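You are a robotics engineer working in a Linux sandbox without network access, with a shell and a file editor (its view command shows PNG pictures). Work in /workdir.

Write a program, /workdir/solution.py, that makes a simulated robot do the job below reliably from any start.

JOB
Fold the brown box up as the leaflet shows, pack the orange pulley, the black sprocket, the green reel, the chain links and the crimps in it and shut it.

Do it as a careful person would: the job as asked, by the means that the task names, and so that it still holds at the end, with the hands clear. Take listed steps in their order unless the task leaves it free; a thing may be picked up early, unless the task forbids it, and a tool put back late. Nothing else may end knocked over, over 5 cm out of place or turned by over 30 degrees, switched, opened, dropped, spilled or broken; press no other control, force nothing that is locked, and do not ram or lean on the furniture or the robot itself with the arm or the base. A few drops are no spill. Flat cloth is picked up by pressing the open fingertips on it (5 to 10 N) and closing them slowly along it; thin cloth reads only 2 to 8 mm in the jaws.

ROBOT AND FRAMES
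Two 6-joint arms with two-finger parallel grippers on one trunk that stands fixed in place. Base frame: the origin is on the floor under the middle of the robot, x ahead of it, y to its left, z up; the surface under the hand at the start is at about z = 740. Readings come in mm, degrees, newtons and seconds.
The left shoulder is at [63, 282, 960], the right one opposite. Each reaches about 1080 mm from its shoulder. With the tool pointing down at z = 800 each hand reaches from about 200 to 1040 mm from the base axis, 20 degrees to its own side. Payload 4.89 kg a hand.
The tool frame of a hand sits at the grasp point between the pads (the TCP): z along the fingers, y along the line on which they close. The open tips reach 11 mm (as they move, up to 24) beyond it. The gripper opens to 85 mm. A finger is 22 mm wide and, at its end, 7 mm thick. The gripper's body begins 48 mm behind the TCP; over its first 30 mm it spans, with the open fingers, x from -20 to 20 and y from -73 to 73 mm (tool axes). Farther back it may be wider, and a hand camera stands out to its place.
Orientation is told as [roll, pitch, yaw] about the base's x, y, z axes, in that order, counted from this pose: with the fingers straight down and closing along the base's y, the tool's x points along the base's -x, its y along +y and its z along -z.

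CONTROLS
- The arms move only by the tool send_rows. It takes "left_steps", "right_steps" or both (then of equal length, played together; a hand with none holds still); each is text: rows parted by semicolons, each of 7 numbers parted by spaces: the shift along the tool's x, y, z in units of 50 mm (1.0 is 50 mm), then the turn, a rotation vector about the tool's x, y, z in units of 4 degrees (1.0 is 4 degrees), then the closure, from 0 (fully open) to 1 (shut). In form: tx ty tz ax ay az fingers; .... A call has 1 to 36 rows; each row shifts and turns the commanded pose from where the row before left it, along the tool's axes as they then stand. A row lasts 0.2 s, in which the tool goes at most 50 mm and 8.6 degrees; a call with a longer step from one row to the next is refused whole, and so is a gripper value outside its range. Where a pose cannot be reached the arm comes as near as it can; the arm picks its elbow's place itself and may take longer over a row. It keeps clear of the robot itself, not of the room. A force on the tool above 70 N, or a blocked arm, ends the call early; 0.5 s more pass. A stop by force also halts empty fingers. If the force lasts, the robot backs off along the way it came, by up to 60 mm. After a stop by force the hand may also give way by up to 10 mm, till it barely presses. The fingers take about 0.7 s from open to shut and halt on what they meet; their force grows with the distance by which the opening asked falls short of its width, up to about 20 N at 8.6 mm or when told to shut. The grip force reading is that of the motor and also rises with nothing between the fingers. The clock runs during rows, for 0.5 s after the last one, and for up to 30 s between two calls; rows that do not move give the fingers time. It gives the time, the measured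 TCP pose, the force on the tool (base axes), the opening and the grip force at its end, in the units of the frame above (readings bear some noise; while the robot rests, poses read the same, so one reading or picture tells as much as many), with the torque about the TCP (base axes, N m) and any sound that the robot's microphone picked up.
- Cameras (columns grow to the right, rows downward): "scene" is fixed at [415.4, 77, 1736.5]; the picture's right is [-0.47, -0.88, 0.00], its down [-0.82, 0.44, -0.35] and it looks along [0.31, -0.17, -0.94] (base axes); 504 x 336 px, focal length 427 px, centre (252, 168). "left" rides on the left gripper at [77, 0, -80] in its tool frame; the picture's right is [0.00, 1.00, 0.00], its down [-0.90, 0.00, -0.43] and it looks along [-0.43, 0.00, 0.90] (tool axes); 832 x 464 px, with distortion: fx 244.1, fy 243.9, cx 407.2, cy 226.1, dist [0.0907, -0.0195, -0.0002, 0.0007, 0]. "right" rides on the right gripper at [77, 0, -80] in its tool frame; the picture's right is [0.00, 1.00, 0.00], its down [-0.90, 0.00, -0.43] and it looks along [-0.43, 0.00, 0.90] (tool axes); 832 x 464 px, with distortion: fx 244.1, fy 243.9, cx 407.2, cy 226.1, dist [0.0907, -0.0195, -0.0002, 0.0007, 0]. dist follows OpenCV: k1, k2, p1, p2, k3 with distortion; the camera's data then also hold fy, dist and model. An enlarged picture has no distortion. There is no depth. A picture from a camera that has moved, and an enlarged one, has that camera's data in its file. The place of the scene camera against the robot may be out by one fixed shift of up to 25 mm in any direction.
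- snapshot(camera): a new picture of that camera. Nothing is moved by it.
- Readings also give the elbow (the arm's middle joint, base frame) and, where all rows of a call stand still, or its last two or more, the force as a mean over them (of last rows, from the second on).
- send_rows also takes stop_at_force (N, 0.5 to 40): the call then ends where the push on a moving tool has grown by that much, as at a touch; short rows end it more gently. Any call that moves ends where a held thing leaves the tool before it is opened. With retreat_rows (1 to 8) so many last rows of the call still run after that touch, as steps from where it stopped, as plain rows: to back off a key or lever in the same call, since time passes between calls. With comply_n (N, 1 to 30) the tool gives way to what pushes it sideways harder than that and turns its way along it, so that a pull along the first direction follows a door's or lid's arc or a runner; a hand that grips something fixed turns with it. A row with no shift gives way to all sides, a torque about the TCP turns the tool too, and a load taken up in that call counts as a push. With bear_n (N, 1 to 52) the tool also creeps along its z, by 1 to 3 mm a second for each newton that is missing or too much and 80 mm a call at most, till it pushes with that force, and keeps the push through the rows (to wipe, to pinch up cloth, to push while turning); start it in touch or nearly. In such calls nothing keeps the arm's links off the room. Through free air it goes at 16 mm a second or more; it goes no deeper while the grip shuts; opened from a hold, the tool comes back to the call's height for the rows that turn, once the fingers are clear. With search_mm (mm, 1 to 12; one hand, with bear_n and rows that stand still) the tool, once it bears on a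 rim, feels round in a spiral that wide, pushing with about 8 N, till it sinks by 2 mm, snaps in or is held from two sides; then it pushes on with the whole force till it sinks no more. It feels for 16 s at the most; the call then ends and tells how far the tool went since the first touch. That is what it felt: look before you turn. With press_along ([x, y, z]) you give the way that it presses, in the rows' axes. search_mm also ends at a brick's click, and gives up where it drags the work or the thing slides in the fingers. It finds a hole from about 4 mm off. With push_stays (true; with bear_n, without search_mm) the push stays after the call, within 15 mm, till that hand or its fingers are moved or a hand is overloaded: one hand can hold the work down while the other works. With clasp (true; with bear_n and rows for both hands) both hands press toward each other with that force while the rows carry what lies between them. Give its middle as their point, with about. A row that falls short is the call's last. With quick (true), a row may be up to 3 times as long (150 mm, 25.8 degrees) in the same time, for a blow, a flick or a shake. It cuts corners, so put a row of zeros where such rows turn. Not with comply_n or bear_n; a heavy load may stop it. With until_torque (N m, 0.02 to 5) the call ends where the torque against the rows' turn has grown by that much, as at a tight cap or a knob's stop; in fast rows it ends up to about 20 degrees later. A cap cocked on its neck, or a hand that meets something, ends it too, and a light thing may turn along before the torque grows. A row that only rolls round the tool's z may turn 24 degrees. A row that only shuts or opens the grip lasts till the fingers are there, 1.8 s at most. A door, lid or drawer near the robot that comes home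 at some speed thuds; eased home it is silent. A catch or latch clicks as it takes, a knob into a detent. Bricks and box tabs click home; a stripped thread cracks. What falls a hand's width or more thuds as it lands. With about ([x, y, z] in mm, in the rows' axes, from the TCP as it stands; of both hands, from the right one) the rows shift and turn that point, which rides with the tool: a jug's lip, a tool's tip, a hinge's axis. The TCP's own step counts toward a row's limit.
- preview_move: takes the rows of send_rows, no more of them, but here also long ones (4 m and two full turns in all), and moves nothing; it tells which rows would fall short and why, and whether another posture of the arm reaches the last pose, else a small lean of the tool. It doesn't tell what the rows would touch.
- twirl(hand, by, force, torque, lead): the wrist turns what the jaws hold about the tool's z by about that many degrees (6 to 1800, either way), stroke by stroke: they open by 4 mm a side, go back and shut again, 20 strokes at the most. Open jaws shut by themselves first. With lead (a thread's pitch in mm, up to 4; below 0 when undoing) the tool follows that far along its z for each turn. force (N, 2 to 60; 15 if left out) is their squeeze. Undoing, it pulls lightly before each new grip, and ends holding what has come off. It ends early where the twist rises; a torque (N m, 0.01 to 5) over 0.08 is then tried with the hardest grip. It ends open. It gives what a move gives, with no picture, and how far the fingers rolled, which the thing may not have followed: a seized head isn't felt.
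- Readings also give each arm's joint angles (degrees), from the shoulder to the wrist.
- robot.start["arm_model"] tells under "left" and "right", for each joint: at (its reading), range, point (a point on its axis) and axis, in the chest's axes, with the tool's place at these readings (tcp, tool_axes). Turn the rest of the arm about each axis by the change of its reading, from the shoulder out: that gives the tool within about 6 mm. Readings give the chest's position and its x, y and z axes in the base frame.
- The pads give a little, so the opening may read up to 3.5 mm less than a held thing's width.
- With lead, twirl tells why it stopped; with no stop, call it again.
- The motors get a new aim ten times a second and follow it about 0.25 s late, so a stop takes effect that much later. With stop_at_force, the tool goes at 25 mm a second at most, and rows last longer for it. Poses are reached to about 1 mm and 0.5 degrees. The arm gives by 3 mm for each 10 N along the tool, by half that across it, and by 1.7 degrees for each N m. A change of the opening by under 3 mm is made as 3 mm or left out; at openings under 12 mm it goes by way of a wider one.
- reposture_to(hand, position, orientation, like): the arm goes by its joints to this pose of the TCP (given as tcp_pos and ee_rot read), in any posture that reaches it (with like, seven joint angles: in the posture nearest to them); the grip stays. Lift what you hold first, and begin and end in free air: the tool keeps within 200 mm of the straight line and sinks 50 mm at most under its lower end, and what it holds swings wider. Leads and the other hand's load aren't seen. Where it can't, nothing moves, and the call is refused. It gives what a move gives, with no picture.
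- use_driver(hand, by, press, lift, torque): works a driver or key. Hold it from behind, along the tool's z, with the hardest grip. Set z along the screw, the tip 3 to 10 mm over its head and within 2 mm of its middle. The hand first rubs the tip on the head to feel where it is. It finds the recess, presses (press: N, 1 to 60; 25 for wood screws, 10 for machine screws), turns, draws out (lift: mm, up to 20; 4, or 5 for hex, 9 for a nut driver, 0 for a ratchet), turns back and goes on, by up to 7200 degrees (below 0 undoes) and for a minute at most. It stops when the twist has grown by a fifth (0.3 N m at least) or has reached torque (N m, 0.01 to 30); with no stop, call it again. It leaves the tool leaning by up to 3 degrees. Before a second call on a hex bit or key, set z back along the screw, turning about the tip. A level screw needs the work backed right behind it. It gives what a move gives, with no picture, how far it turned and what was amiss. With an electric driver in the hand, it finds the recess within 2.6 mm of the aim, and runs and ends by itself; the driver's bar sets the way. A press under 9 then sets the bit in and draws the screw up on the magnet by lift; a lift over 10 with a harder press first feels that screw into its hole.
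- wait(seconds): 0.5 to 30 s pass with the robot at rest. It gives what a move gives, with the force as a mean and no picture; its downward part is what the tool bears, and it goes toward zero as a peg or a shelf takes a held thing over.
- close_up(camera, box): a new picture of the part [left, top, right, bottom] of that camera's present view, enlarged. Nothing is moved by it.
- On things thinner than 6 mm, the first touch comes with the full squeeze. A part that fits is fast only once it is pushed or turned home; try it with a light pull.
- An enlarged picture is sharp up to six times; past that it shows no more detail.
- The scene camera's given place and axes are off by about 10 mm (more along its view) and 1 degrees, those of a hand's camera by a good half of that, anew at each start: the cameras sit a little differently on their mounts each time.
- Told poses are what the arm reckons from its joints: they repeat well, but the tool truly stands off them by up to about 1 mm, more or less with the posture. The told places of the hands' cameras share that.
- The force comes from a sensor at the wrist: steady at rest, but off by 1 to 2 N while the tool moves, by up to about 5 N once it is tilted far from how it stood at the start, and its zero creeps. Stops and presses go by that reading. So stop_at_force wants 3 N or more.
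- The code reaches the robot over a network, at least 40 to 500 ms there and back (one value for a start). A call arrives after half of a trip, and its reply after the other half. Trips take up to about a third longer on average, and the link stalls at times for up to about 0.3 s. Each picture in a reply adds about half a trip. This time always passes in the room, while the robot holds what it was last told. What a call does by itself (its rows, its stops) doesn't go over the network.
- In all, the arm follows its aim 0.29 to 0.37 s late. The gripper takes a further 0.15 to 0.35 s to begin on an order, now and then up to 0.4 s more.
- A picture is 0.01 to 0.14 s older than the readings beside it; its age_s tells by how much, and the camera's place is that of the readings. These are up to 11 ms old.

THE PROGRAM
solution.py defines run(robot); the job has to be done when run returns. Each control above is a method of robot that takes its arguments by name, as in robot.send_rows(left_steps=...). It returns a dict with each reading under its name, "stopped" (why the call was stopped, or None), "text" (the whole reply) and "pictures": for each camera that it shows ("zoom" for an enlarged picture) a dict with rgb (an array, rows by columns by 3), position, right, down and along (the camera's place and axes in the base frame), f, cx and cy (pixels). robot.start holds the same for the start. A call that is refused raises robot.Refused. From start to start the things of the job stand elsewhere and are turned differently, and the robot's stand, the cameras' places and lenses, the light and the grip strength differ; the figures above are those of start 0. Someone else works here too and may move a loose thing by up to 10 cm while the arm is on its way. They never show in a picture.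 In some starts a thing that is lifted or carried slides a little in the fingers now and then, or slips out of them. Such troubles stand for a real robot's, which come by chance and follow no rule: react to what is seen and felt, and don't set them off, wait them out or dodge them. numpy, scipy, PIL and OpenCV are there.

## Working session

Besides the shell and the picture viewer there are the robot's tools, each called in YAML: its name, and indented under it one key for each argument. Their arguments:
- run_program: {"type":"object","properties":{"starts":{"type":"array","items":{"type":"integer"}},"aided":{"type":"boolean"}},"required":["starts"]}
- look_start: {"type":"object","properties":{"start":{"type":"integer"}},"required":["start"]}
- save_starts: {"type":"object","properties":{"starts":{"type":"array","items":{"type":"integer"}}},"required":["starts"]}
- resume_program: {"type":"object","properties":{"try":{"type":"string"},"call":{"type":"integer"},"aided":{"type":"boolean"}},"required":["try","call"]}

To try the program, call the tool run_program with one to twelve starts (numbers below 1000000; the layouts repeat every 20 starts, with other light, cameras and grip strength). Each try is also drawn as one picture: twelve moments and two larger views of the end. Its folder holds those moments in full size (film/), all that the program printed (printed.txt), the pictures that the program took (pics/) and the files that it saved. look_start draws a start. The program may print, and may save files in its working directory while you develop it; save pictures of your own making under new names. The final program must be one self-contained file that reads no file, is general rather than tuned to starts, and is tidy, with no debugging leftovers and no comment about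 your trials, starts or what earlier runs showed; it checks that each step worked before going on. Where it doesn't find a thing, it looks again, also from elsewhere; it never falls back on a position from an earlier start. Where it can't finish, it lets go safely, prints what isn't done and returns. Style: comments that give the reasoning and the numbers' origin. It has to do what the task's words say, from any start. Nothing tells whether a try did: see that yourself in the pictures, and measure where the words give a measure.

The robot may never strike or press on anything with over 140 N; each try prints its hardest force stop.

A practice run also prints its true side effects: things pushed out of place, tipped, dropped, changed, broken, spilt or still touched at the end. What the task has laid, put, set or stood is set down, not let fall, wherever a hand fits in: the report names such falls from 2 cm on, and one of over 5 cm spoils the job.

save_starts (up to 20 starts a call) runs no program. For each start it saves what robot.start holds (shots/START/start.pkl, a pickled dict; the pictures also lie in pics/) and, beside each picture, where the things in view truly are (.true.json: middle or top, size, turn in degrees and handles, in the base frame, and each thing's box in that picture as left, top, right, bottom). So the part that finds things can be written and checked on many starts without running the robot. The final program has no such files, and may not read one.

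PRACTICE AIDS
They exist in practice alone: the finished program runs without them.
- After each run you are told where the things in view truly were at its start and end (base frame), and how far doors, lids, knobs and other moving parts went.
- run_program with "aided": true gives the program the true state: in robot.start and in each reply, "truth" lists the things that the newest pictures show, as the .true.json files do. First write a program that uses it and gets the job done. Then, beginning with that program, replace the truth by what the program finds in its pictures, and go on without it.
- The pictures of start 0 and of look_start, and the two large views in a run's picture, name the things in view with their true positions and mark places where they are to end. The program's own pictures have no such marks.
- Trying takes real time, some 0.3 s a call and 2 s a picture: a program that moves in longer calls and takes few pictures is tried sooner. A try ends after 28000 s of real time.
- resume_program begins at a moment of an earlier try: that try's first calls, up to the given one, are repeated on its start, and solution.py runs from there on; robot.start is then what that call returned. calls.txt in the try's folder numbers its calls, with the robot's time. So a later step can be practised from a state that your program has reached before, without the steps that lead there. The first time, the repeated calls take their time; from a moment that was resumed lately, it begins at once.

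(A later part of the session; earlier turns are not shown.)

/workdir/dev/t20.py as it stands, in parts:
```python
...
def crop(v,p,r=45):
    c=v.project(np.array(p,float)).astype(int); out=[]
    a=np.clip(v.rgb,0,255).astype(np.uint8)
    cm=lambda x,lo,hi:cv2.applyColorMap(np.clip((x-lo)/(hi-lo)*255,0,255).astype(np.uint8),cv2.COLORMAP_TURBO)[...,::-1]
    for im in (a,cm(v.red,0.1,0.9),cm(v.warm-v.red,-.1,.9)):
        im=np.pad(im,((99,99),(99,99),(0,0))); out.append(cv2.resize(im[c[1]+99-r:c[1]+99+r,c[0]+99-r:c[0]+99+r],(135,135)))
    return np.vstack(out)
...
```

```bash
cd /workdir && sed -n 1290,1700p solution.py
```

```text
        self.fold_up('flap', Edge((0, FLAP_V), 270, FLAP_HEIGHT, 0), 150, LID_VIEW)

    @staticmethod
    def behind_lid(wall, lid, gap=0.0, width=0.0, dip=0.0):
        """The right hand with a finger on the lid's outside, with the creases at these angles.

        It touches 32 mm from the lid's end; until the lid is as steep as the fingers, the end
        rides on their side instead. The second finger is `dip` mm lower, beside the near wing.
        """
        def direction(angle):
            return np.array([0, -cosd(angle), sind(angle)])

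        axes = tool(90, 30, 270)
        end = (np.array([-31, -WALL_V, CARD / 2]) + (-LID_V - WALL_V) * direction(wall)
               + (LID_V - FLAP_V) * direction(wall + lid))
        slope = max(60, wall + lid)
        out = direction(slope - 90)
        finger = end - 32 * direction(slope) + out * (CARD / 2 + gap + FINGER_WIDTH / 2 * abs(axes[:, 0] @ out))
        if dip:
            axes = axes @ turn([1, 0, 0], np.degrees(np.arcsin(dip / width)))
        return Pose(finger + axes[:, 1] * width / 2, axes, width)

    def raise_back_wall(self):
        """Leaflet 7: the left hand holds the base, the right one stands the back wall and lid up."""
        hands = self.hands
        hands.let_up(LEFT, 30)
        hands.go(LEFT, Pose((0, -150, 130)), Pose((0, 30, 130), tool(-90, 30, 90)))
        self.hold_down(LEFT, 5, tool(-90, 30, 90), LID_VIEW)
        hinge = np.array([0, -WALL_V, CARD / 2])

        def on_wing(angle, width, back=0.0):
            swung = turn([-1, 0, 0], angle)
            axes = swung @ tool(90, 30, 270)
            return Pose(hinge + swung @ ([WING_U, -215, 15] - hinge) - axes[:, 2] * back, axes, width)

        # No finger gets under the lid as it lies. Swung up to 60 degrees by a wing, it stays at 23.
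        hands.go(RIGHT, on_wing(0, 30, 80), on_wing(0, 30), step=20)
        hands.move(RIGHT, *[on_wing(0, 0)] * 3)
        hands.move(RIGHT, *[on_wing(a, 0) for a in range(3, 61, 3)], step=10)
        hands.wait(3)
        hands.move(RIGHT, *[on_wing(a, 0) for a in range(57, 26, -3)], step=20)
        hands.go(RIGHT, *[on_wing(27, 30)] * 2, on_wing(27, 30, 70), step=20)
        self.expect('back wall', 23, 10)
        self.look(RIGHT, Pose((0, -300, 230), tool(90), 0))
        start = self.behind_lid(self.angles['back wall'], 0, 20)
        hands.go(RIGHT, Pose(start.tip + [0, -25, 100], start.axes), Pose(start.tip + [0, -15, 0]), start, step=25)
        hands.move(RIGHT, *[self.behind_lid(*a) for a in ((25, 0), (35, 5), (50, 10), (65, 15), (75, 20), (85, 24))],
                   step=8)
        hands.wait(4)
        hands.go(RIGHT, *[self.behind_lid(*a) for a in ((65, 15), (50, 5), (35, 0), (35, 0, 25))], step=15)
        self.expect('back wall', 43, 10)
        self.expect('lid', 4, 6)
        for name in SIDES:          # by now they have sprung back to this; against the wall they hardly show
            self.expect(name + ' back ear', 93)
        hands.let_up(LEFT, 70)
        self.look(LEFT, FRONT_VIEW)

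    # ------------------------------------------------------------ packing

    def in_box(self, point):
        return bool((abs(self.hands.frame.from_base(point)[:2]) < (SIDE_U, WALL_V)).all())

    def in_work_area(self, point):
        """Where a part may get to: 100 mm round the board, and round the box up to the leaflet's foot.

        Beyond that, the leaflet's pictures and the duster's folds could be taken for one.
        """
        depth = point[0] - self.table_edge
        return depth > 0 and (self.board.carries(point, 100) or depth < 330 and point[1] < self.board.near_y)

    def see_parts(self, view, inside=False):
        """Notes the parts that a view shows inside or else outside the box; gives their names."""
        def ground(point):
            u, v, z = self.hands.frame.from_base(point)
            if z > RIDGE_Z:
                return TABLE_Z + RIDGE_Z if not inside and abs(u) < SIDE_U and abs(v - EAR_V) < 12 else None
            if self.in_box(point) == inside and self.in_work_area(point):
                return TABLE_Z + (CARD if inside else Board.HEIGHT * self.board.carries(point))
            return None

        pose = self.hands.pose(view.hand)
        corners = [pose.tip + pose.axes @ (FINGER_WIDTH / 2, s * pose.width / 2, 0) for s in (-1, 1)]
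        field = open_field(view, self.hands.frame.to_base(corners))
        seen = {name: find_part(view, field, part, ground, self.handicaps[name]) for name, part in PARTS.items()}
        seen = {name: found for name, found in seen.items() if found}
        self.sightings.update(seen)
        return set(seen)

    def check_box(self, expected):
        """Gives the names of the parts in the box; looks from more sides if an expected one does not show.

        The camera stands over a wall each time, so that no wall hides anything.
        """
        seen = set()
        for tip, spin in (((15, 0, 150), 0), ((0, -22, 150), -75), ((35, 25, 115), 10)):
            fit = self.look(LEFT, Pose(tip, leaning(spin)))
            seen |= self.see_parts(fit.outlines[0].view, inside=True)
            if expected <= seen:
                break
        return seen

    def seek(self, name, spin):
        """Looks for a part over the board, and all round the board and the box; True if it shows.

        Whatever the spin, these views show nearly every place twice.
        """
        hands = self.hands
        board = hands.frame.from_base(self.board.frame.origin)
        for tip in (board + (-30, 0, 200), (-20, 140, 200), (100, 130, 200), board + (-130, 90, 200),
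                    board + (40, 110, 200), (160, 0, 220)):
            hands.go(LEFT, Pose(tip, leaning(spin), 60))
            if name in self.see_parts(self.view(LEFT)):
                return True
        return False

    def surroundings(self, name):
        """Points on the box's upright edges, and point sets of what else is in a part's way, in the box's frame."""
        card = np.vstack([PANELS[panel].edge @ rotation.T + shift
                          for panel, (rotation, shift) in folded(self.angles).items()])
        others = [sighting.placed() for other, sighting in self.sightings.items() if other != name]
        if not self.board.carries(self.sightings[name].foot):
            others.append(self.board.rim)
        return card[card[:, 2] > 10], [self.hands.frame.from_base(points) for points in others]

    def choose_slot(self, name, way, lean):
        """Where to set a part down that is held along `way`: its own slot, or the nearest with room.

        If the base is full, it goes on top of another part where both fit under the lid.
        Gives what speaks against that place, in mm of detour, and the hand's pose.
        """
        shape, (card, others) = self.sightings[name].shape, self.surroundings(name)
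        others = [points for points in others if margin(points) > -40]
        obstacles = np.vstack([card[card[:, 1] > LID_V], *others])
        base = np.mgrid[-100:101:4, -80:81:4, 0:1].reshape(3, -1).T + (*PARTS[name].slot, CARD)
        tops = [(*points.mean(axis=0)[:2], points[:, 2].max()) for points in others]
        tops = np.reshape([top for top in tops if top[2] + shape.height < RIDGE_Z - 2 * CARD], (-1, 3))
        for places, neighbours, detour in ((base, others, 0), (tops, [], 200)):
            slots = []
            for spin in range(-90, 46, 15):
                outlines = Sighting(shape, (0, 0, 0), spin + 90 - way).placed() + places[:, None]
                room = np.min([margin(outlines) + 2] + [gap(outlines, points) for points in neighbours], axis=0)
                tips, room, axes = places[room > 2] + UP * shape.grip, room[room > 2], leaning(spin, lean)
                room = np.minimum(room, room_for_hand(tips, axes, shape.width(way) + 8, obstacles))
                costs = np.linalg.norm(tips[:, :2] - PARTS[name].slot, axis=1) + cramp(room) + abs(spin + 20) / 30
                if np.isfinite(costs).any():
                    slots.append((costs.min() + detour, Pose(tips[costs.argmin()], axes)))
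            if slots:
                return min(slots, key=lambda slot: slot[0])
        return np.inf, None

    def choose_grip(self, name, favourite):
        """How to take a part, with room for the hand there and in the box, and near a favourite spin.

        Gives the hand's pose, the part's own azimuth that the jaws close along and the lean, or None.
        """
        hands, sighting = self.hands, self.sightings[name]
        card, others = self.surroundings(name)
        shape, tip = sighting.shape, hands.frame.from_base(sighting.foot + UP * sighting.shape.grip)
        # Leaning more, the arm reaches 60 mm farther; leaning back, it clears a wall on the camera's side.
        # Upright, the tips can stay over the board's rim and still hold a part that lies against it.
        for lean, lowest in ((15, 0), (30, 0), (-15, 0), (0, Board.HEIGHT + 2)):
            grips, slots, tip[2] = [], {}, max(tip[2], lowest)
            for way in shape.ways:
                spin = wrap(sighting.yaw - hands.frame.pose[2] + way - 70, 180) - 20
                grip = Pose(tip, leaning(spin, lean), shape.width(way) + SPARE_OPENING)
                room = room_for_hand(tip[None], grip.axes, grip.width, np.vstack([card, *others]))[0]
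                kind = round(shape.width(way))
                if kind not in slots:
                    slots[kind] = self.choose_slot(name, way, lean)[0]
                # A narrow grip leaves more choice in the box for the parts that follow.
                grips.append((cramp(room) + slots[kind] + grip.width / 2 + abs(spin - favourite) / 20, way, grip))
            for cost, way, grip in sorted(grips, key=lambda grip: grip[0]):
                if np.isfinite(cost) and hands.reaches(LEFT, aloft(grip), grip):
                    return grip, way, lean
        return None

    def pull_clear(self, name):
        """Drags a part that leaves the jaws no room 20 mm toward open ground, under the shut finger tips."""
        hands, sighting = self.hands, self.sightings[name]
        card, others = self.surroundings(name)
        obstacles = np.vstack([card, *others])
        top = hands.frame.from_base(sighting.foot + UP * sighting.shape.height)

        def clearance(point):
            return min(np.linalg.norm((obstacles - point)[:, :2], axis=1).min(),
                       hands.frame.to_base(point)[0] - self.table_edge)

        goal = max((top + 20 * heading(a) for a in range(0, 360, 15)), key=clearance)
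        room, axes = max(((room_for_hand(np.array([top, goal]), axes, 0, obstacles).min(), axes)
                          for axes in (leaning(spin, lean) for spin in (-90, -45, 0, 45) for lean in (15, -15))),
                         key=lambda choice: choice[0])
        start = Pose(top, axes, 0)
        if room < 1 or not hands.reaches(LEFT, aloft(start), start):
            return
        hands.go(LEFT, aloft(start))
        if hands.move(LEFT, Pose(hands.frame.from_base(sighting.foot + UP * 10)), step=3, stop_at_force=4):
            # The pads hold better than the table does; 5 N is light enough for the small cartons.
            hands.move(LEFT, *[Pose()] * 4, Pose([*goal[:2], hands.aimed(LEFT).tip[2]]), step=2,
                       bear_n=5, press_along=hands.downward(LEFT))
        hands.aim[LEFT] = hands.tcp(LEFT)
        hands.go(LEFT, aloft(hands.aimed(LEFT)), step=15)

    def approach(self, name, spin):
        """Brings the hand over a part and looks again, since it may have been moved meanwhile.

        Gives the grip as choose_grip does. Over a part in the box, the walls would be in the camera's way.
        """
        hands = self.hands
        for looks_left in (2, 1, 0):
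            choice = self.choose_grip(name, spin)
            if not choice:
                self.pull_clear(name)
                break
            here, there = hands.aimed(LEFT), aloft(choice[0])
            hands.go(LEFT, there)
            settled = np.linalg.norm(here.tip - there.tip) < 8 and angle_between(here, there) < 20
            if settled or not looks_left or self.in_box(self.sightings[name].foot):
                return choice
            if name not in self.see_parts(self.view(LEFT)):
                break
        return None

    def grasp(self, grip):
        """Goes down round a part and shuts the jaws; True if they hold it."""
        hands = self.hands
        if hands.move(LEFT, grip, step=5, stop_at_force=5):
            if hands.pose(LEFT).tip[2] > grip.tip[2] + 7:       # on top of something
                return False
            hands.shift(LEFT, UP * 2)
        hands.move(LEFT, *[Pose(width=0)] * 6)
        return hands.holding(LEFT)

    def let_go(self):
        self.hands.release(LEFT)
        self.hands.go(LEFT, aloft(self.hands.aimed(LEFT)), step=15)

    def lower(self, place):
        """Lowers the held part till it touches; True if that is about at the place's height."""
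        hands = self.hands
        hands.go(LEFT, Pose(aloft(place).tip, place.axes), step=20, swing=6)
        if not hands.move(LEFT, Pose(place.tip + UP * 8), step=5, stop_at_force=5, carrying=True):
            hands.move(LEFT, Pose(place.tip - UP * 3), step=1.5, stop_at_force=4, carrying=True)
        # It may have slid a little in the fingers; much higher, it is on a wall or another part.
        return hands.holding(LEFT) and hands.pose(LEFT).tip[2] < place.tip[2] + 12

    def carry(self, name, grip, way, lean):
        """Brings the held part into the box; True if it came to stand on the base.

        Else it has slipped, or is back where it came from.
        """
        hands, frame = self.hands, self.hands.frame
        if hands.move(LEFT, Pose(aloft(grip).tip), step=12, carrying=True):
            return False
        for _ in range(3):
            slot = self.choose_slot(name, way, lean)[1]
            if not slot or hands.move(LEFT, aloft(slot), step=20, swing=6, carrying=True):
                break
            self.look(LEFT)
            if hands.holding(LEFT) and self.lower(slot):
                return True
            hands.go(LEFT, aloft(slot), step=15)
            if not hands.holding(LEFT):
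                break
            self.check_box(set())
        if hands.holding(LEFT):
            tip, axes = frame.to_base(grip.tip), frame.axes @ grip.axes
            self.lower(Pose(hands.frame.from_base(tip), hands.frame.axes.T @ axes))
        return False

    def transfer(self, name, spin):
        """One try at taking a part into the box with the left hand; True if it was set down there."""
        choice, placed = self.approach(name, spin), False
        if choice:
            if self.grasp(choice[0]):
                placed = self.carry(name, *choice)
            else:                   # perhaps it lies another way up than it seemed to
                self.handicaps[name][PARTS[name].shapes.index(self.sightings[name].shape)] += 1
            self.let_go()
        return placed

    def lies_clear(self, name):
        """False if a part that was set down in the box shows where the lid's wings or flap will come."""
        return (name not in self.check_box({name})
                or margin(self.hands.frame.from_base(self.sightings[name].placed())) > 0)

    def pack_part(self, name):
        """Takes a part into the box. If it slips or was moved, it is sought and taken again.

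        The hand comes with another spin each time, since glare may hide the part from one side.
        """
        for attempt, spin in enumerate((-10, 20, -40, 45, -70) * 2):
            if attempt and name in self.check_box({name}) or self.seek(name, spin):
                if self.transfer(name, spin) and self.lies_clear(name):
                    return
            else:                   # it may lie askew: from now on, a lump of its colour will do
                self.handicaps[name][-1] = 2.5
        if name not in self.check_box({name}):
            raise Stuck('the %s cannot be packed' % name)

    def pack(self):
        """Packs the parts in the order of the task, and then counts them."""
        self.park(RIGHT)
        for name in PARTS:
            self.pack_part(name)
        # One that was felt to land in the box and shows nowhere outside is hidden by the others.
        for name in set(PARTS) - self.check_box(set(PARTS)):
            if self.seek(name, 0):
                self.pack_part(name)

    # ------------------------------------------------------------ shutting

    def tuck_wings(self, opening):
        """Stands the back wall up and brings the lid down till both wings are inside; False if it jams.

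        The second finger opens past the near wing, dips and pushes it in, by closing to `opening`.
        """
        hands = self.hands
        hands.move(RIGHT, *[self.behind_lid(*a) for a in ((35, 0), (50, 5), (65, 10), (80, 15), (88, 26))], step=8)
        hands.move(RIGHT, *[self.behind_lid(88, 26, 0, *finger) for finger in ((85, 0), (85, 25), (opening, 25))],
                   step=5, swing=4)
        jammed = hands.move(RIGHT, *[self.behind_lid(90, lid, 0, opening, 25) for lid in (36, 44, 52, 60)],
                            step=4, stop_at_force=12)
        # It rises over the lid's edge before it shuts, or it would push the box along.
        hands.move(RIGHT, *[self.behind_lid(90, 30 if jammed else 60, 0, *finger)
                            for finger in ((75, 25), (75, -12), (35, -6), (0, 0))], step=5, swing=4)
        return not jammed

    def bring_lid_down(self, opening):
        """One try at shutting the lid; True if it is felt to come down level with the walls.

        The sweep begins behind it, however far it has sprung back.
        """
        hands = self.hands
        self.look(LEFT, FRONT_VIEW)
        start = self.behind_lid(35, 0, 20)
        hands.go(RIGHT, Pose(start.tip + [0, -25, 100], start.axes, 0), start, step=25)
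        # The left fingers hold the box by the ridge. Their slanting side reaches 5 mm past it
        # and funnels the flap inside.
        ridge = np.array([10, WALL_V - 2, RIDGE_Z])
        hands.go(LEFT, Pose(ridge + UP * 40, tool(-90, 15, 90), 0), Pose(ridge + UP * 7))
        hands.move(LEFT, Pose(ridge - UP * 4), step=2, stop_at_force=4)
        hands.bear(LEFT, 20)
        free = self.tuck_wings(opening) and not hands.move(RIGHT, *[self.behind_lid(90, lid) for lid in (68, 75, 82)],
                                                           step=4, stop_at_force=12)
        hands.let_up(LEFT, 0)
        hands.go(LEFT, Pose((10, 150, 100)))
        if free:
            hands.move(RIGHT, *[self.behind_lid(90, lid) for lid in (90, 96)], step=3, stop_at_force=12)
            hands.wait(10)
        level = hands.pose(RIGHT).tip[2] < RIDGE_Z + 3
        hands.shift(RIGHT, [0, -20, 100], step=15)
        self.park(RIGHT)
        return free and level

    def lid_is_shut(self):
        """Looks from the side. A lid that springs back does so within seconds."""
        angles, doubts = dict(self.angles), dict(self.doubts)
        self.hands.wait(10)
        self.expect('back wall', 90, 5)
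        for name in ('near wing', 'far wing', 'flap'):
            self.expect(name, 88)
        with suppress(Stuck):
            if self.gauge('lid', 90, LEFT, Pose((-60, 20, 140), leaning(0))) > 86:
                return True
        self.angles, self.doubts = angles, doubts
        self.expect('lid', 38, 15)
        return False

    def shut_lid(self):
        """Leaflet 8. A side that leans in catches its wing, so each try pushes the wing farther."""
        for opening in (58, 55, 52):
            level = self.bring_lid_down(opening)
            if self.lid_is_shut() and level:
                return
        raise Stuck('the lid does not stay shut')

    def withdraw(self):
        """Sets down what a hand still holds, lets go and lifts both hands clear."""
        hands = self.hands
        for hand in (LEFT, RIGHT):
            with suppress(Stuck, self.robot.Refused):
                hands.aim[hand] = hands.tcp(hand)
                if hands.holding(hand):
                    hands.move(hand, Pose([*hands.pose(hand).tip[:2], 3]), step=3, stop_at_force=4, carrying=True)
                    hands.release(hand)
                hands.let_up(hand, max(0.0, 160 - hands.pose(hand).tip[2]))

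    def steps(self):
        return [self.survey, self.fold_sides, self.fold_back_ears, self.fold_front_ears, self.fold_front_wall,
                self.fold_lid_flaps, self.raise_back_wall, self.pack, self.shut_lid]


def run(robot):
    job = Job(robot)
    steps = job.steps()
    try:
        while steps:
            steps[0]()
            steps.pop(0)
    except (Stuck, robot.Refused) as trouble:
        print('Stopped: %s. Not done: %s.' % (trouble, ', '.join(s.__name__.replace('_', ' ') for s in steps)))
    else:
        print('The box is folded, packed and shut.')
    finally:
        job.withdraw()
```

```bash
cd /workdir && cat > /tmp/sheet.py <<'EOF'
import glob, sys
from PIL import Image, ImageDraw
for tag in ('088','089'):
    dirs = sorted(glob.glob('runs/%s_start*' % tag))
    W,H=400,260
    sheet = Image.new('RGB',(W*4,H*5))
    for i,d in enumerate(dirs):
        pics = sorted(glob.glob(d+'/pics/*_left.png'))
        for j,p in enumerate((pics[-3], pics[-1])):
            im = Image.open(p).convert('RGB').crop((170,0,650,312)).resize((W,H))
            ImageDraw.Draw(im).text((4,4), d[-3:]+' '+p.split('/')[-1], fill=(255,255,0))
            sheet.paste(im, ((i%2*2+j)*W, i//2*H))
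    sheet.save('/tmp/sheet_%s.png' % tag)
EOF
python3 /tmp/sheet.py; for d in runs/088_* runs/089_*; do cmp $d/solution.py solution.py; done; echo same-file-check done
```

```text
same-file-check done
```

View /tmp/sheet_088.png

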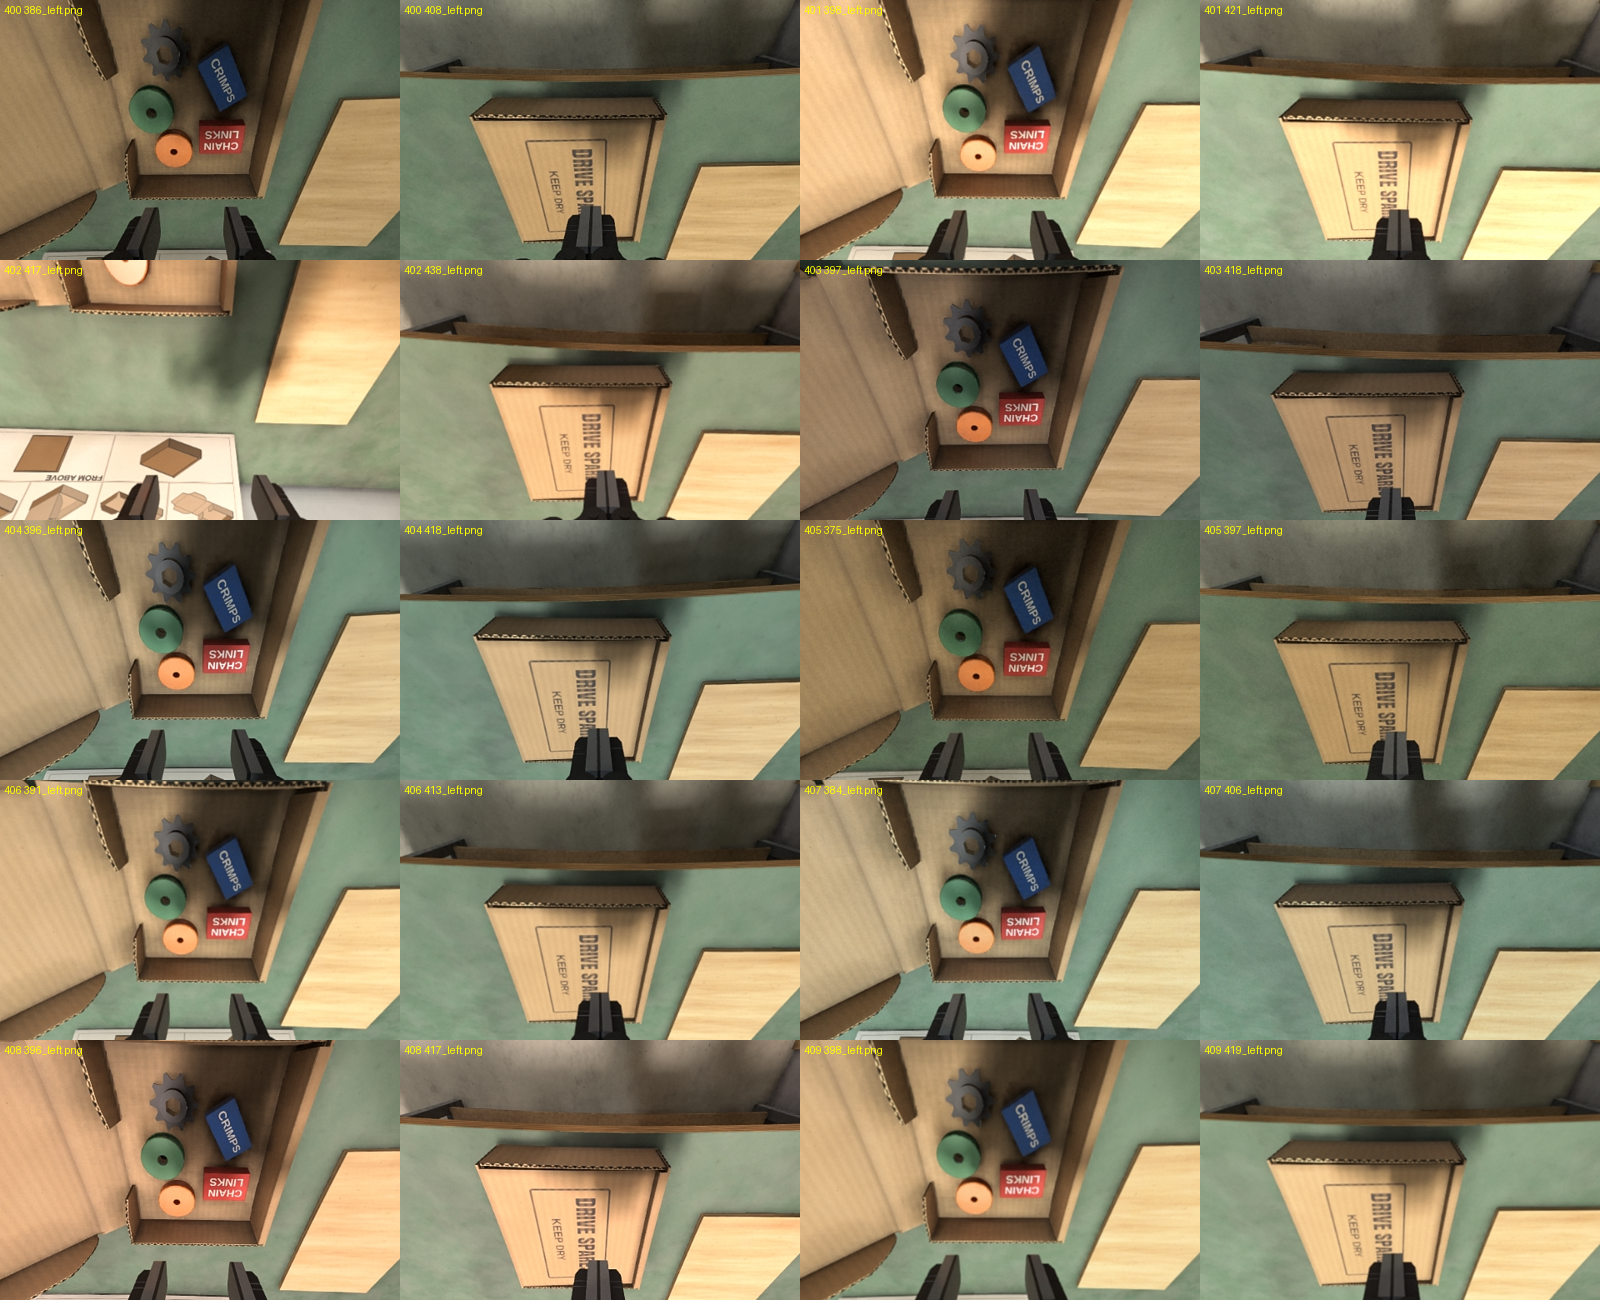

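View /tmp/sheet_089.png

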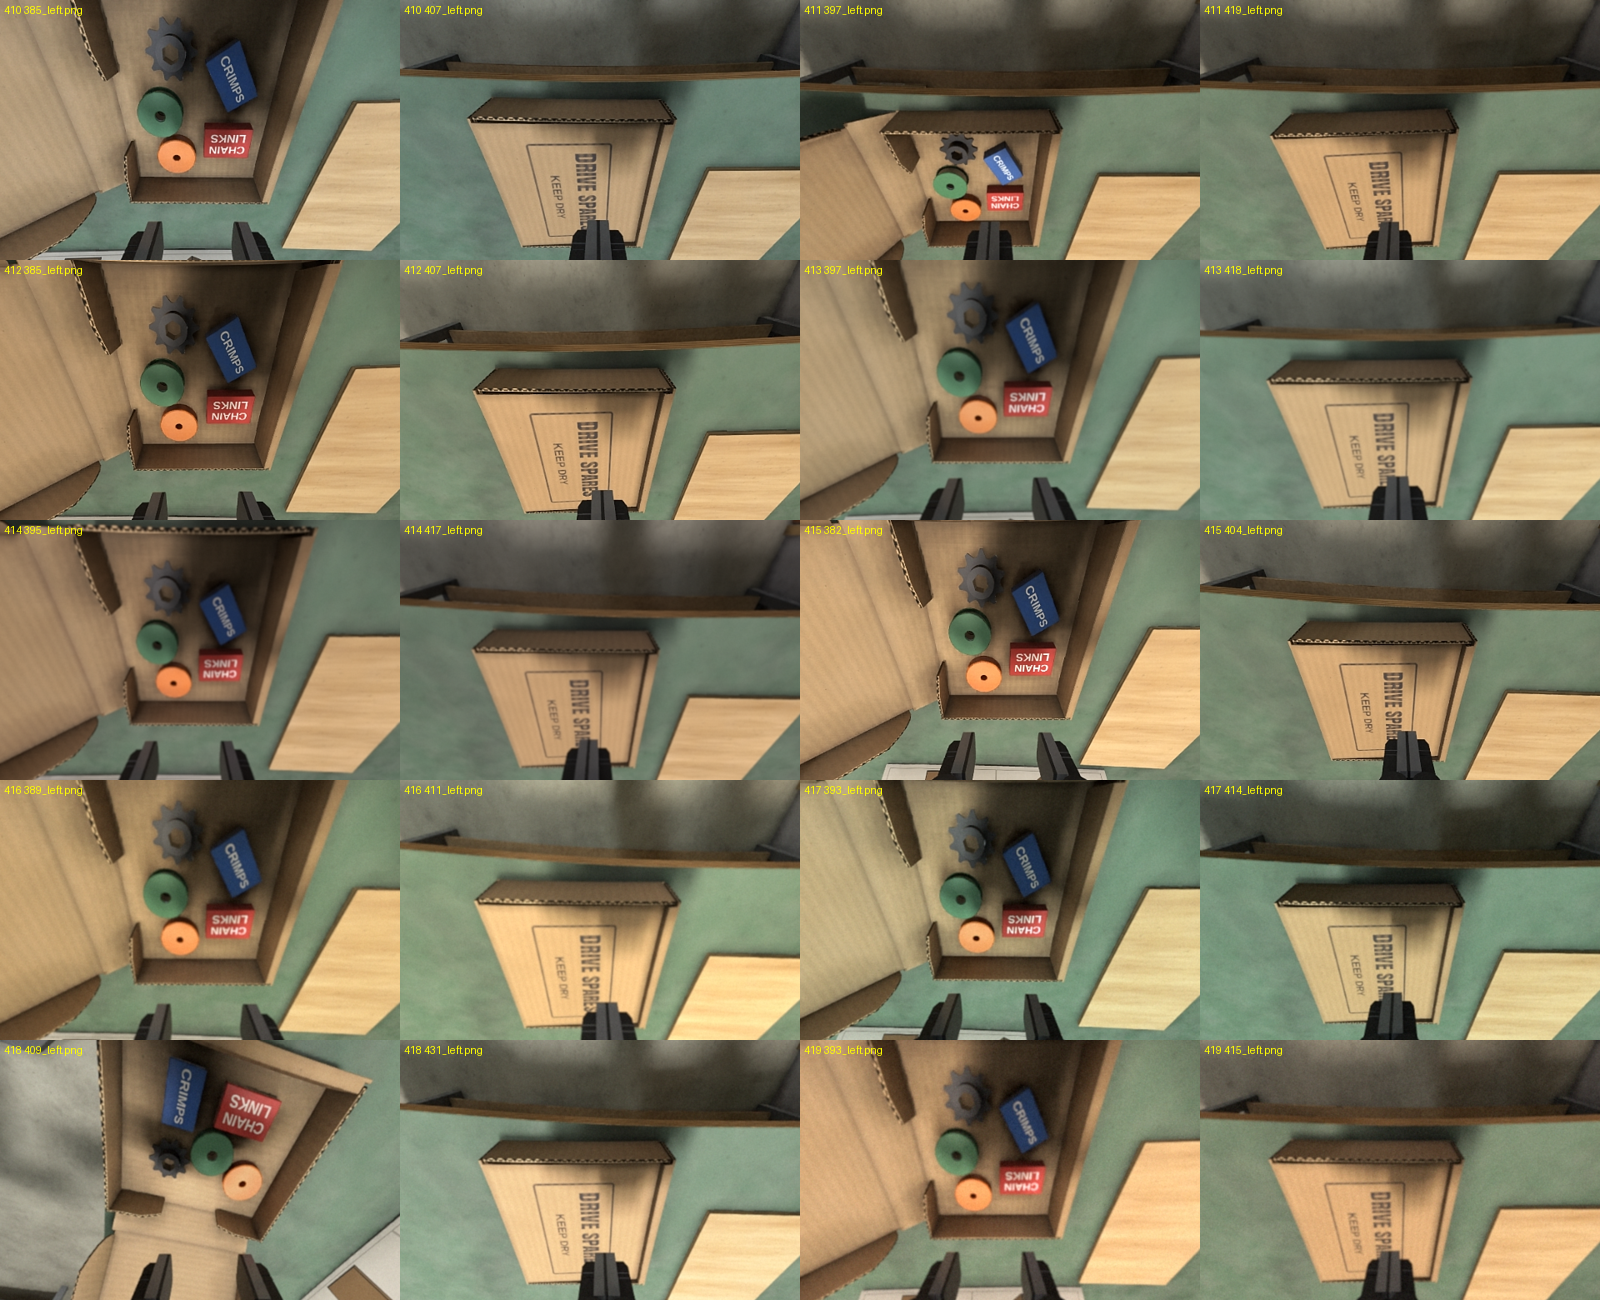

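```bash
cd /workdir && cat > /tmp/sheet2.py <<'EOF'
import glob, sys
from PIL import Image, ImageDraw
W,H=400,260
sheet = Image.new('RGB',(W*4,H*4))
k=0
for d,sl in (('runs/088_start402',slice(-14,-6)),('runs/089_start411',slice(-6,None)),('runs/089_start418',slice(-4,-2))):
    for p in sorted(glob.glob(d+'/pics/*_left.png'))[sl]:
        im = Image.open(p).convert('RGB').crop((170,0,650,312)).resize((W,H))
        ImageDraw.Draw(im).text((4,4), d[-3:]+' '+p.split('/')[-1], fill=(255,255,0))
        sheet.paste(im, (k%4*W, k//4*H)); k+=1
sheet.save('/tmp/sheet_x.png')
EOF
python3 /tmp/sheet2.py; tail -50 runs/089_start411/calls.txt; for d in runs/088_* runs/089_*; do echo $d $(grep -c . $d/calls.txt) left-pics $(ls $d/pics/*_left.png | wc -l) right-pics $(ls $d/pics/*_right.png | wc -l); done; cut -d' ' -f4- runs/08[89]_*/calls.txt | sort | uniq -c | sort -rn | head
```

```text
319 761.6 s send_rows
320 761.7 s snapshot
321 763.4 s send_rows
322 766.5 s send_rows
323 768.9 s send_rows
324 770.7 s send_rows
325 772.8 s send_rows
326 774.8 s send_rows
327 774.9 s snapshot
328 778.4 s send_rows
329 778.5 s snapshot
330 784.4 s send_rows
331 784.5 s snapshot
332 789.3 s send_rows
333 791.2 s send_rows
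334 793.3 s send_rows
335 796.8 s send_rows
336 804.6 s send_rows
337 808.7 s send_rows
338 812.7 s send_rows
339 818.2 s send_rows
340 820.0 s send_rows
341 821.7 s send_rows
342 824.3 s send_rows
343 827.9 s send_rows
344 838.4 s wait
345 842.0 s send_rows
346 842.1 s snapshot
347 846.0 s send_rows
348 846.0 s snapshot
349 851.0 s send_rows
350 852.9 s send_rows
351 855.0 s send_rows
352 858.5 s send_rows
353 866.3 s send_rows
354 870.6 s send_rows
355 876.0 s send_rows
356 880.8 s send_rows
357 883.9 s send_rows
358 885.6 s send_rows
359 887.5 s send_rows
360 890.2 s send_rows
361 900.8 s wait
362 903.4 s send_rows
363 906.9 s send_rows
364 917.5 s wait
365 921.0 s send_rows
366 921.1 s snapshot
367 923.6 s send_rows
368 925.3 s send_rows
runs/088_start400 357 left-pics 33 right-pics 27
runs/088_start401 369 left-pics 33 right-pics 28
runs/088_start402 386 left-pics 48 right-pics 27
runs/088_start403 368 left-pics 38 right-pics 26
runs/088_start404 367 left-pics 34 right-pics 28
runs/088_start405 348 left-pics 33 right-pics 25
runs/088_start406 361 left-pics 33 right-pics 27
runs/088_start407 355 left-pics 33 right-pics 26
runs/088_start408 367 left-pics 33 right-pics 28
runs/088_start409 368 left-pics 33 right-pics 28
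runs/089_start410 357 left-pics 33 right-pics 27
runs/089_start411 368 left-pics 35 right-pics 26
runs/089_start412 357 left-pics 33 right-pics 27
runs/089_start413 366 left-pics 33 right-pics 28
runs/089_start414 366 left-pics 33 right-pics 27
runs/089_start415 353 left-pics 33 right-pics 26
runs/089_start416 359 left-pics 33 right-pics 27
runs/089_start417 364 left-pics 33 right-pics 28
runs/089_start418 379 left-pics 39 right-pics 27
runs/089_start419 365 left-pics 33 right-pics 28
   5703 send_rows
   1190 snapshot
    206 preview_move
    181 wait
```

View /tmp/sheet_x.png

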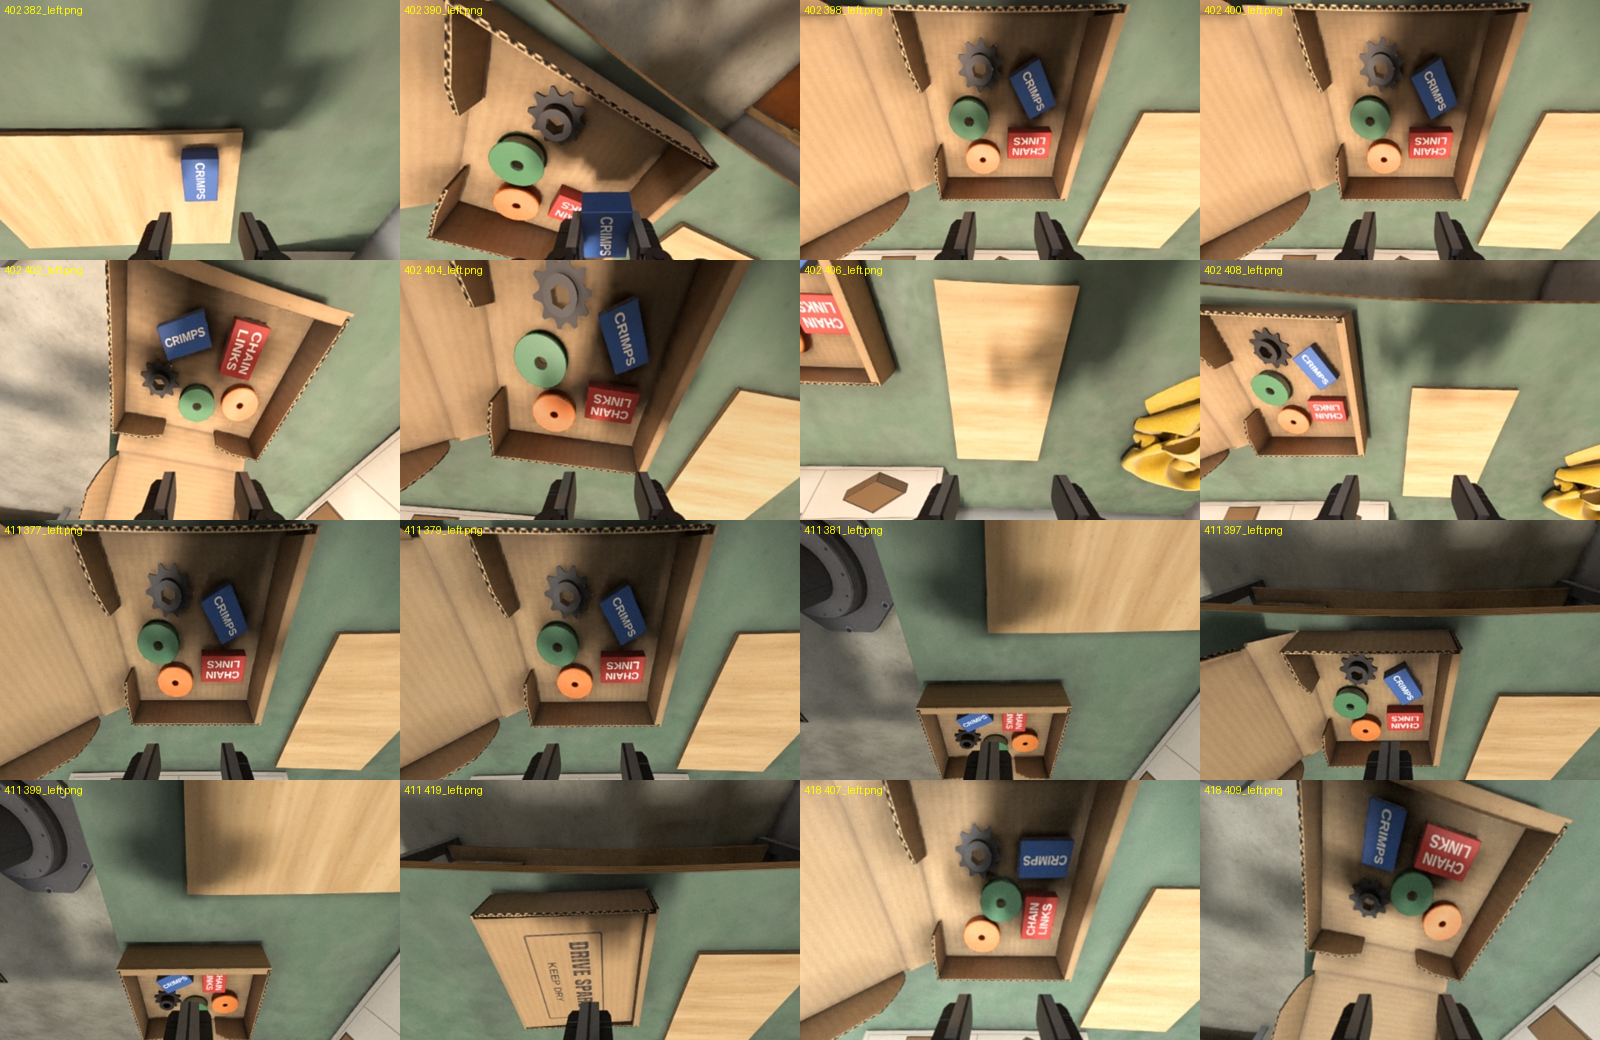

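```bash
cd /workdir && cat > /tmp/sheet3.py <<'EOF'
import glob, sys
from PIL import Image, ImageDraw
W,H=266,173
def make(d, sl, out):
    pics = sorted(glob.glob(d+'/pics/*_left.png'))[sl]
    sheet = Image.new('RGB',(W*6,H*((len(pics)+5)//6)))
    for k,p in enumerate(pics):
        im = Image.open(p).convert('RGB').crop((130,40,690,404)).resize((W,H))
        ImageDraw.Draw(im).text((4,4), d[-3:]+' '+p.split('/')[-1], fill=(255,255,0))
        sheet.paste(im, (k%6*W, k//6*H))
    sheet.save(out)
make('runs/089_start418', slice(9,-2), '/tmp/s418.png')
make('runs/088_start403', slice(9,-2), '/tmp/s403.png')
make('runs/088_start404', slice(5,-2), '/tmp/s404.png')
EOF
python3 /tmp/sheet3.py; sed -n 285,345p runs/089_start418/calls.txt | tr '\n' ';'
```

```text
285 763.4 s snapshot;286 765.3 s send_rows;287 768.7 s send_rows;288 771.3 s send_rows;289 773.7 s send_rows;290 776.0 s send_rows;291 778.0 s send_rows;292 778.3 s snapshot;293 781.8 s send_rows;294 782.1 s snapshot;295 783.6 s preview_move;296 785.7 s send_rows;297 786.0 s snapshot;298 787.2 s preview_move;299 788.8 s send_rows;300 792.2 s send_rows;301 794.3 s send_rows;302 796.2 s send_rows;303 800.6 s send_rows;304 801.9 s send_rows;305 802.2 s snapshot;306 804.1 s send_rows;307 807.5 s send_rows;308 810.1 s send_rows;309 812.0 s send_rows;310 814.4 s send_rows;311 816.3 s send_rows;312 816.7 s snapshot;313 820.7 s send_rows;314 821.0 s snapshot;315 823.2 s preview_move;316 825.6 s send_rows;317 825.9 s snapshot;318 827.8 s preview_move;319 829.3 s send_rows;320 832.7 s send_rows;321 834.8 s send_rows;322 836.8 s send_rows;323 841.2 s send_rows;324 842.6 s send_rows;325 842.9 s snapshot;326 844.8 s send_rows;327 848.2 s send_rows;328 851.1 s send_rows;329 853.0 s send_rows;330 855.3 s send_rows;331 859.0 s send_rows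;332 859.4 s snapshot;333 863.7 s send_rows;334 864.1 s snapshot;335 866.7 s preview_move;336 870.2 s send_rows;337 870.5 s snapshot;338 872.7 s preview_move;339 874.2 s send_rows;340 877.6 s send_rows;341 879.8 s send_rows;342 881.7 s send_rows;343 886.6 s send_rows;344 887.9 s send_rows;345 888.3 s snapshot;
```

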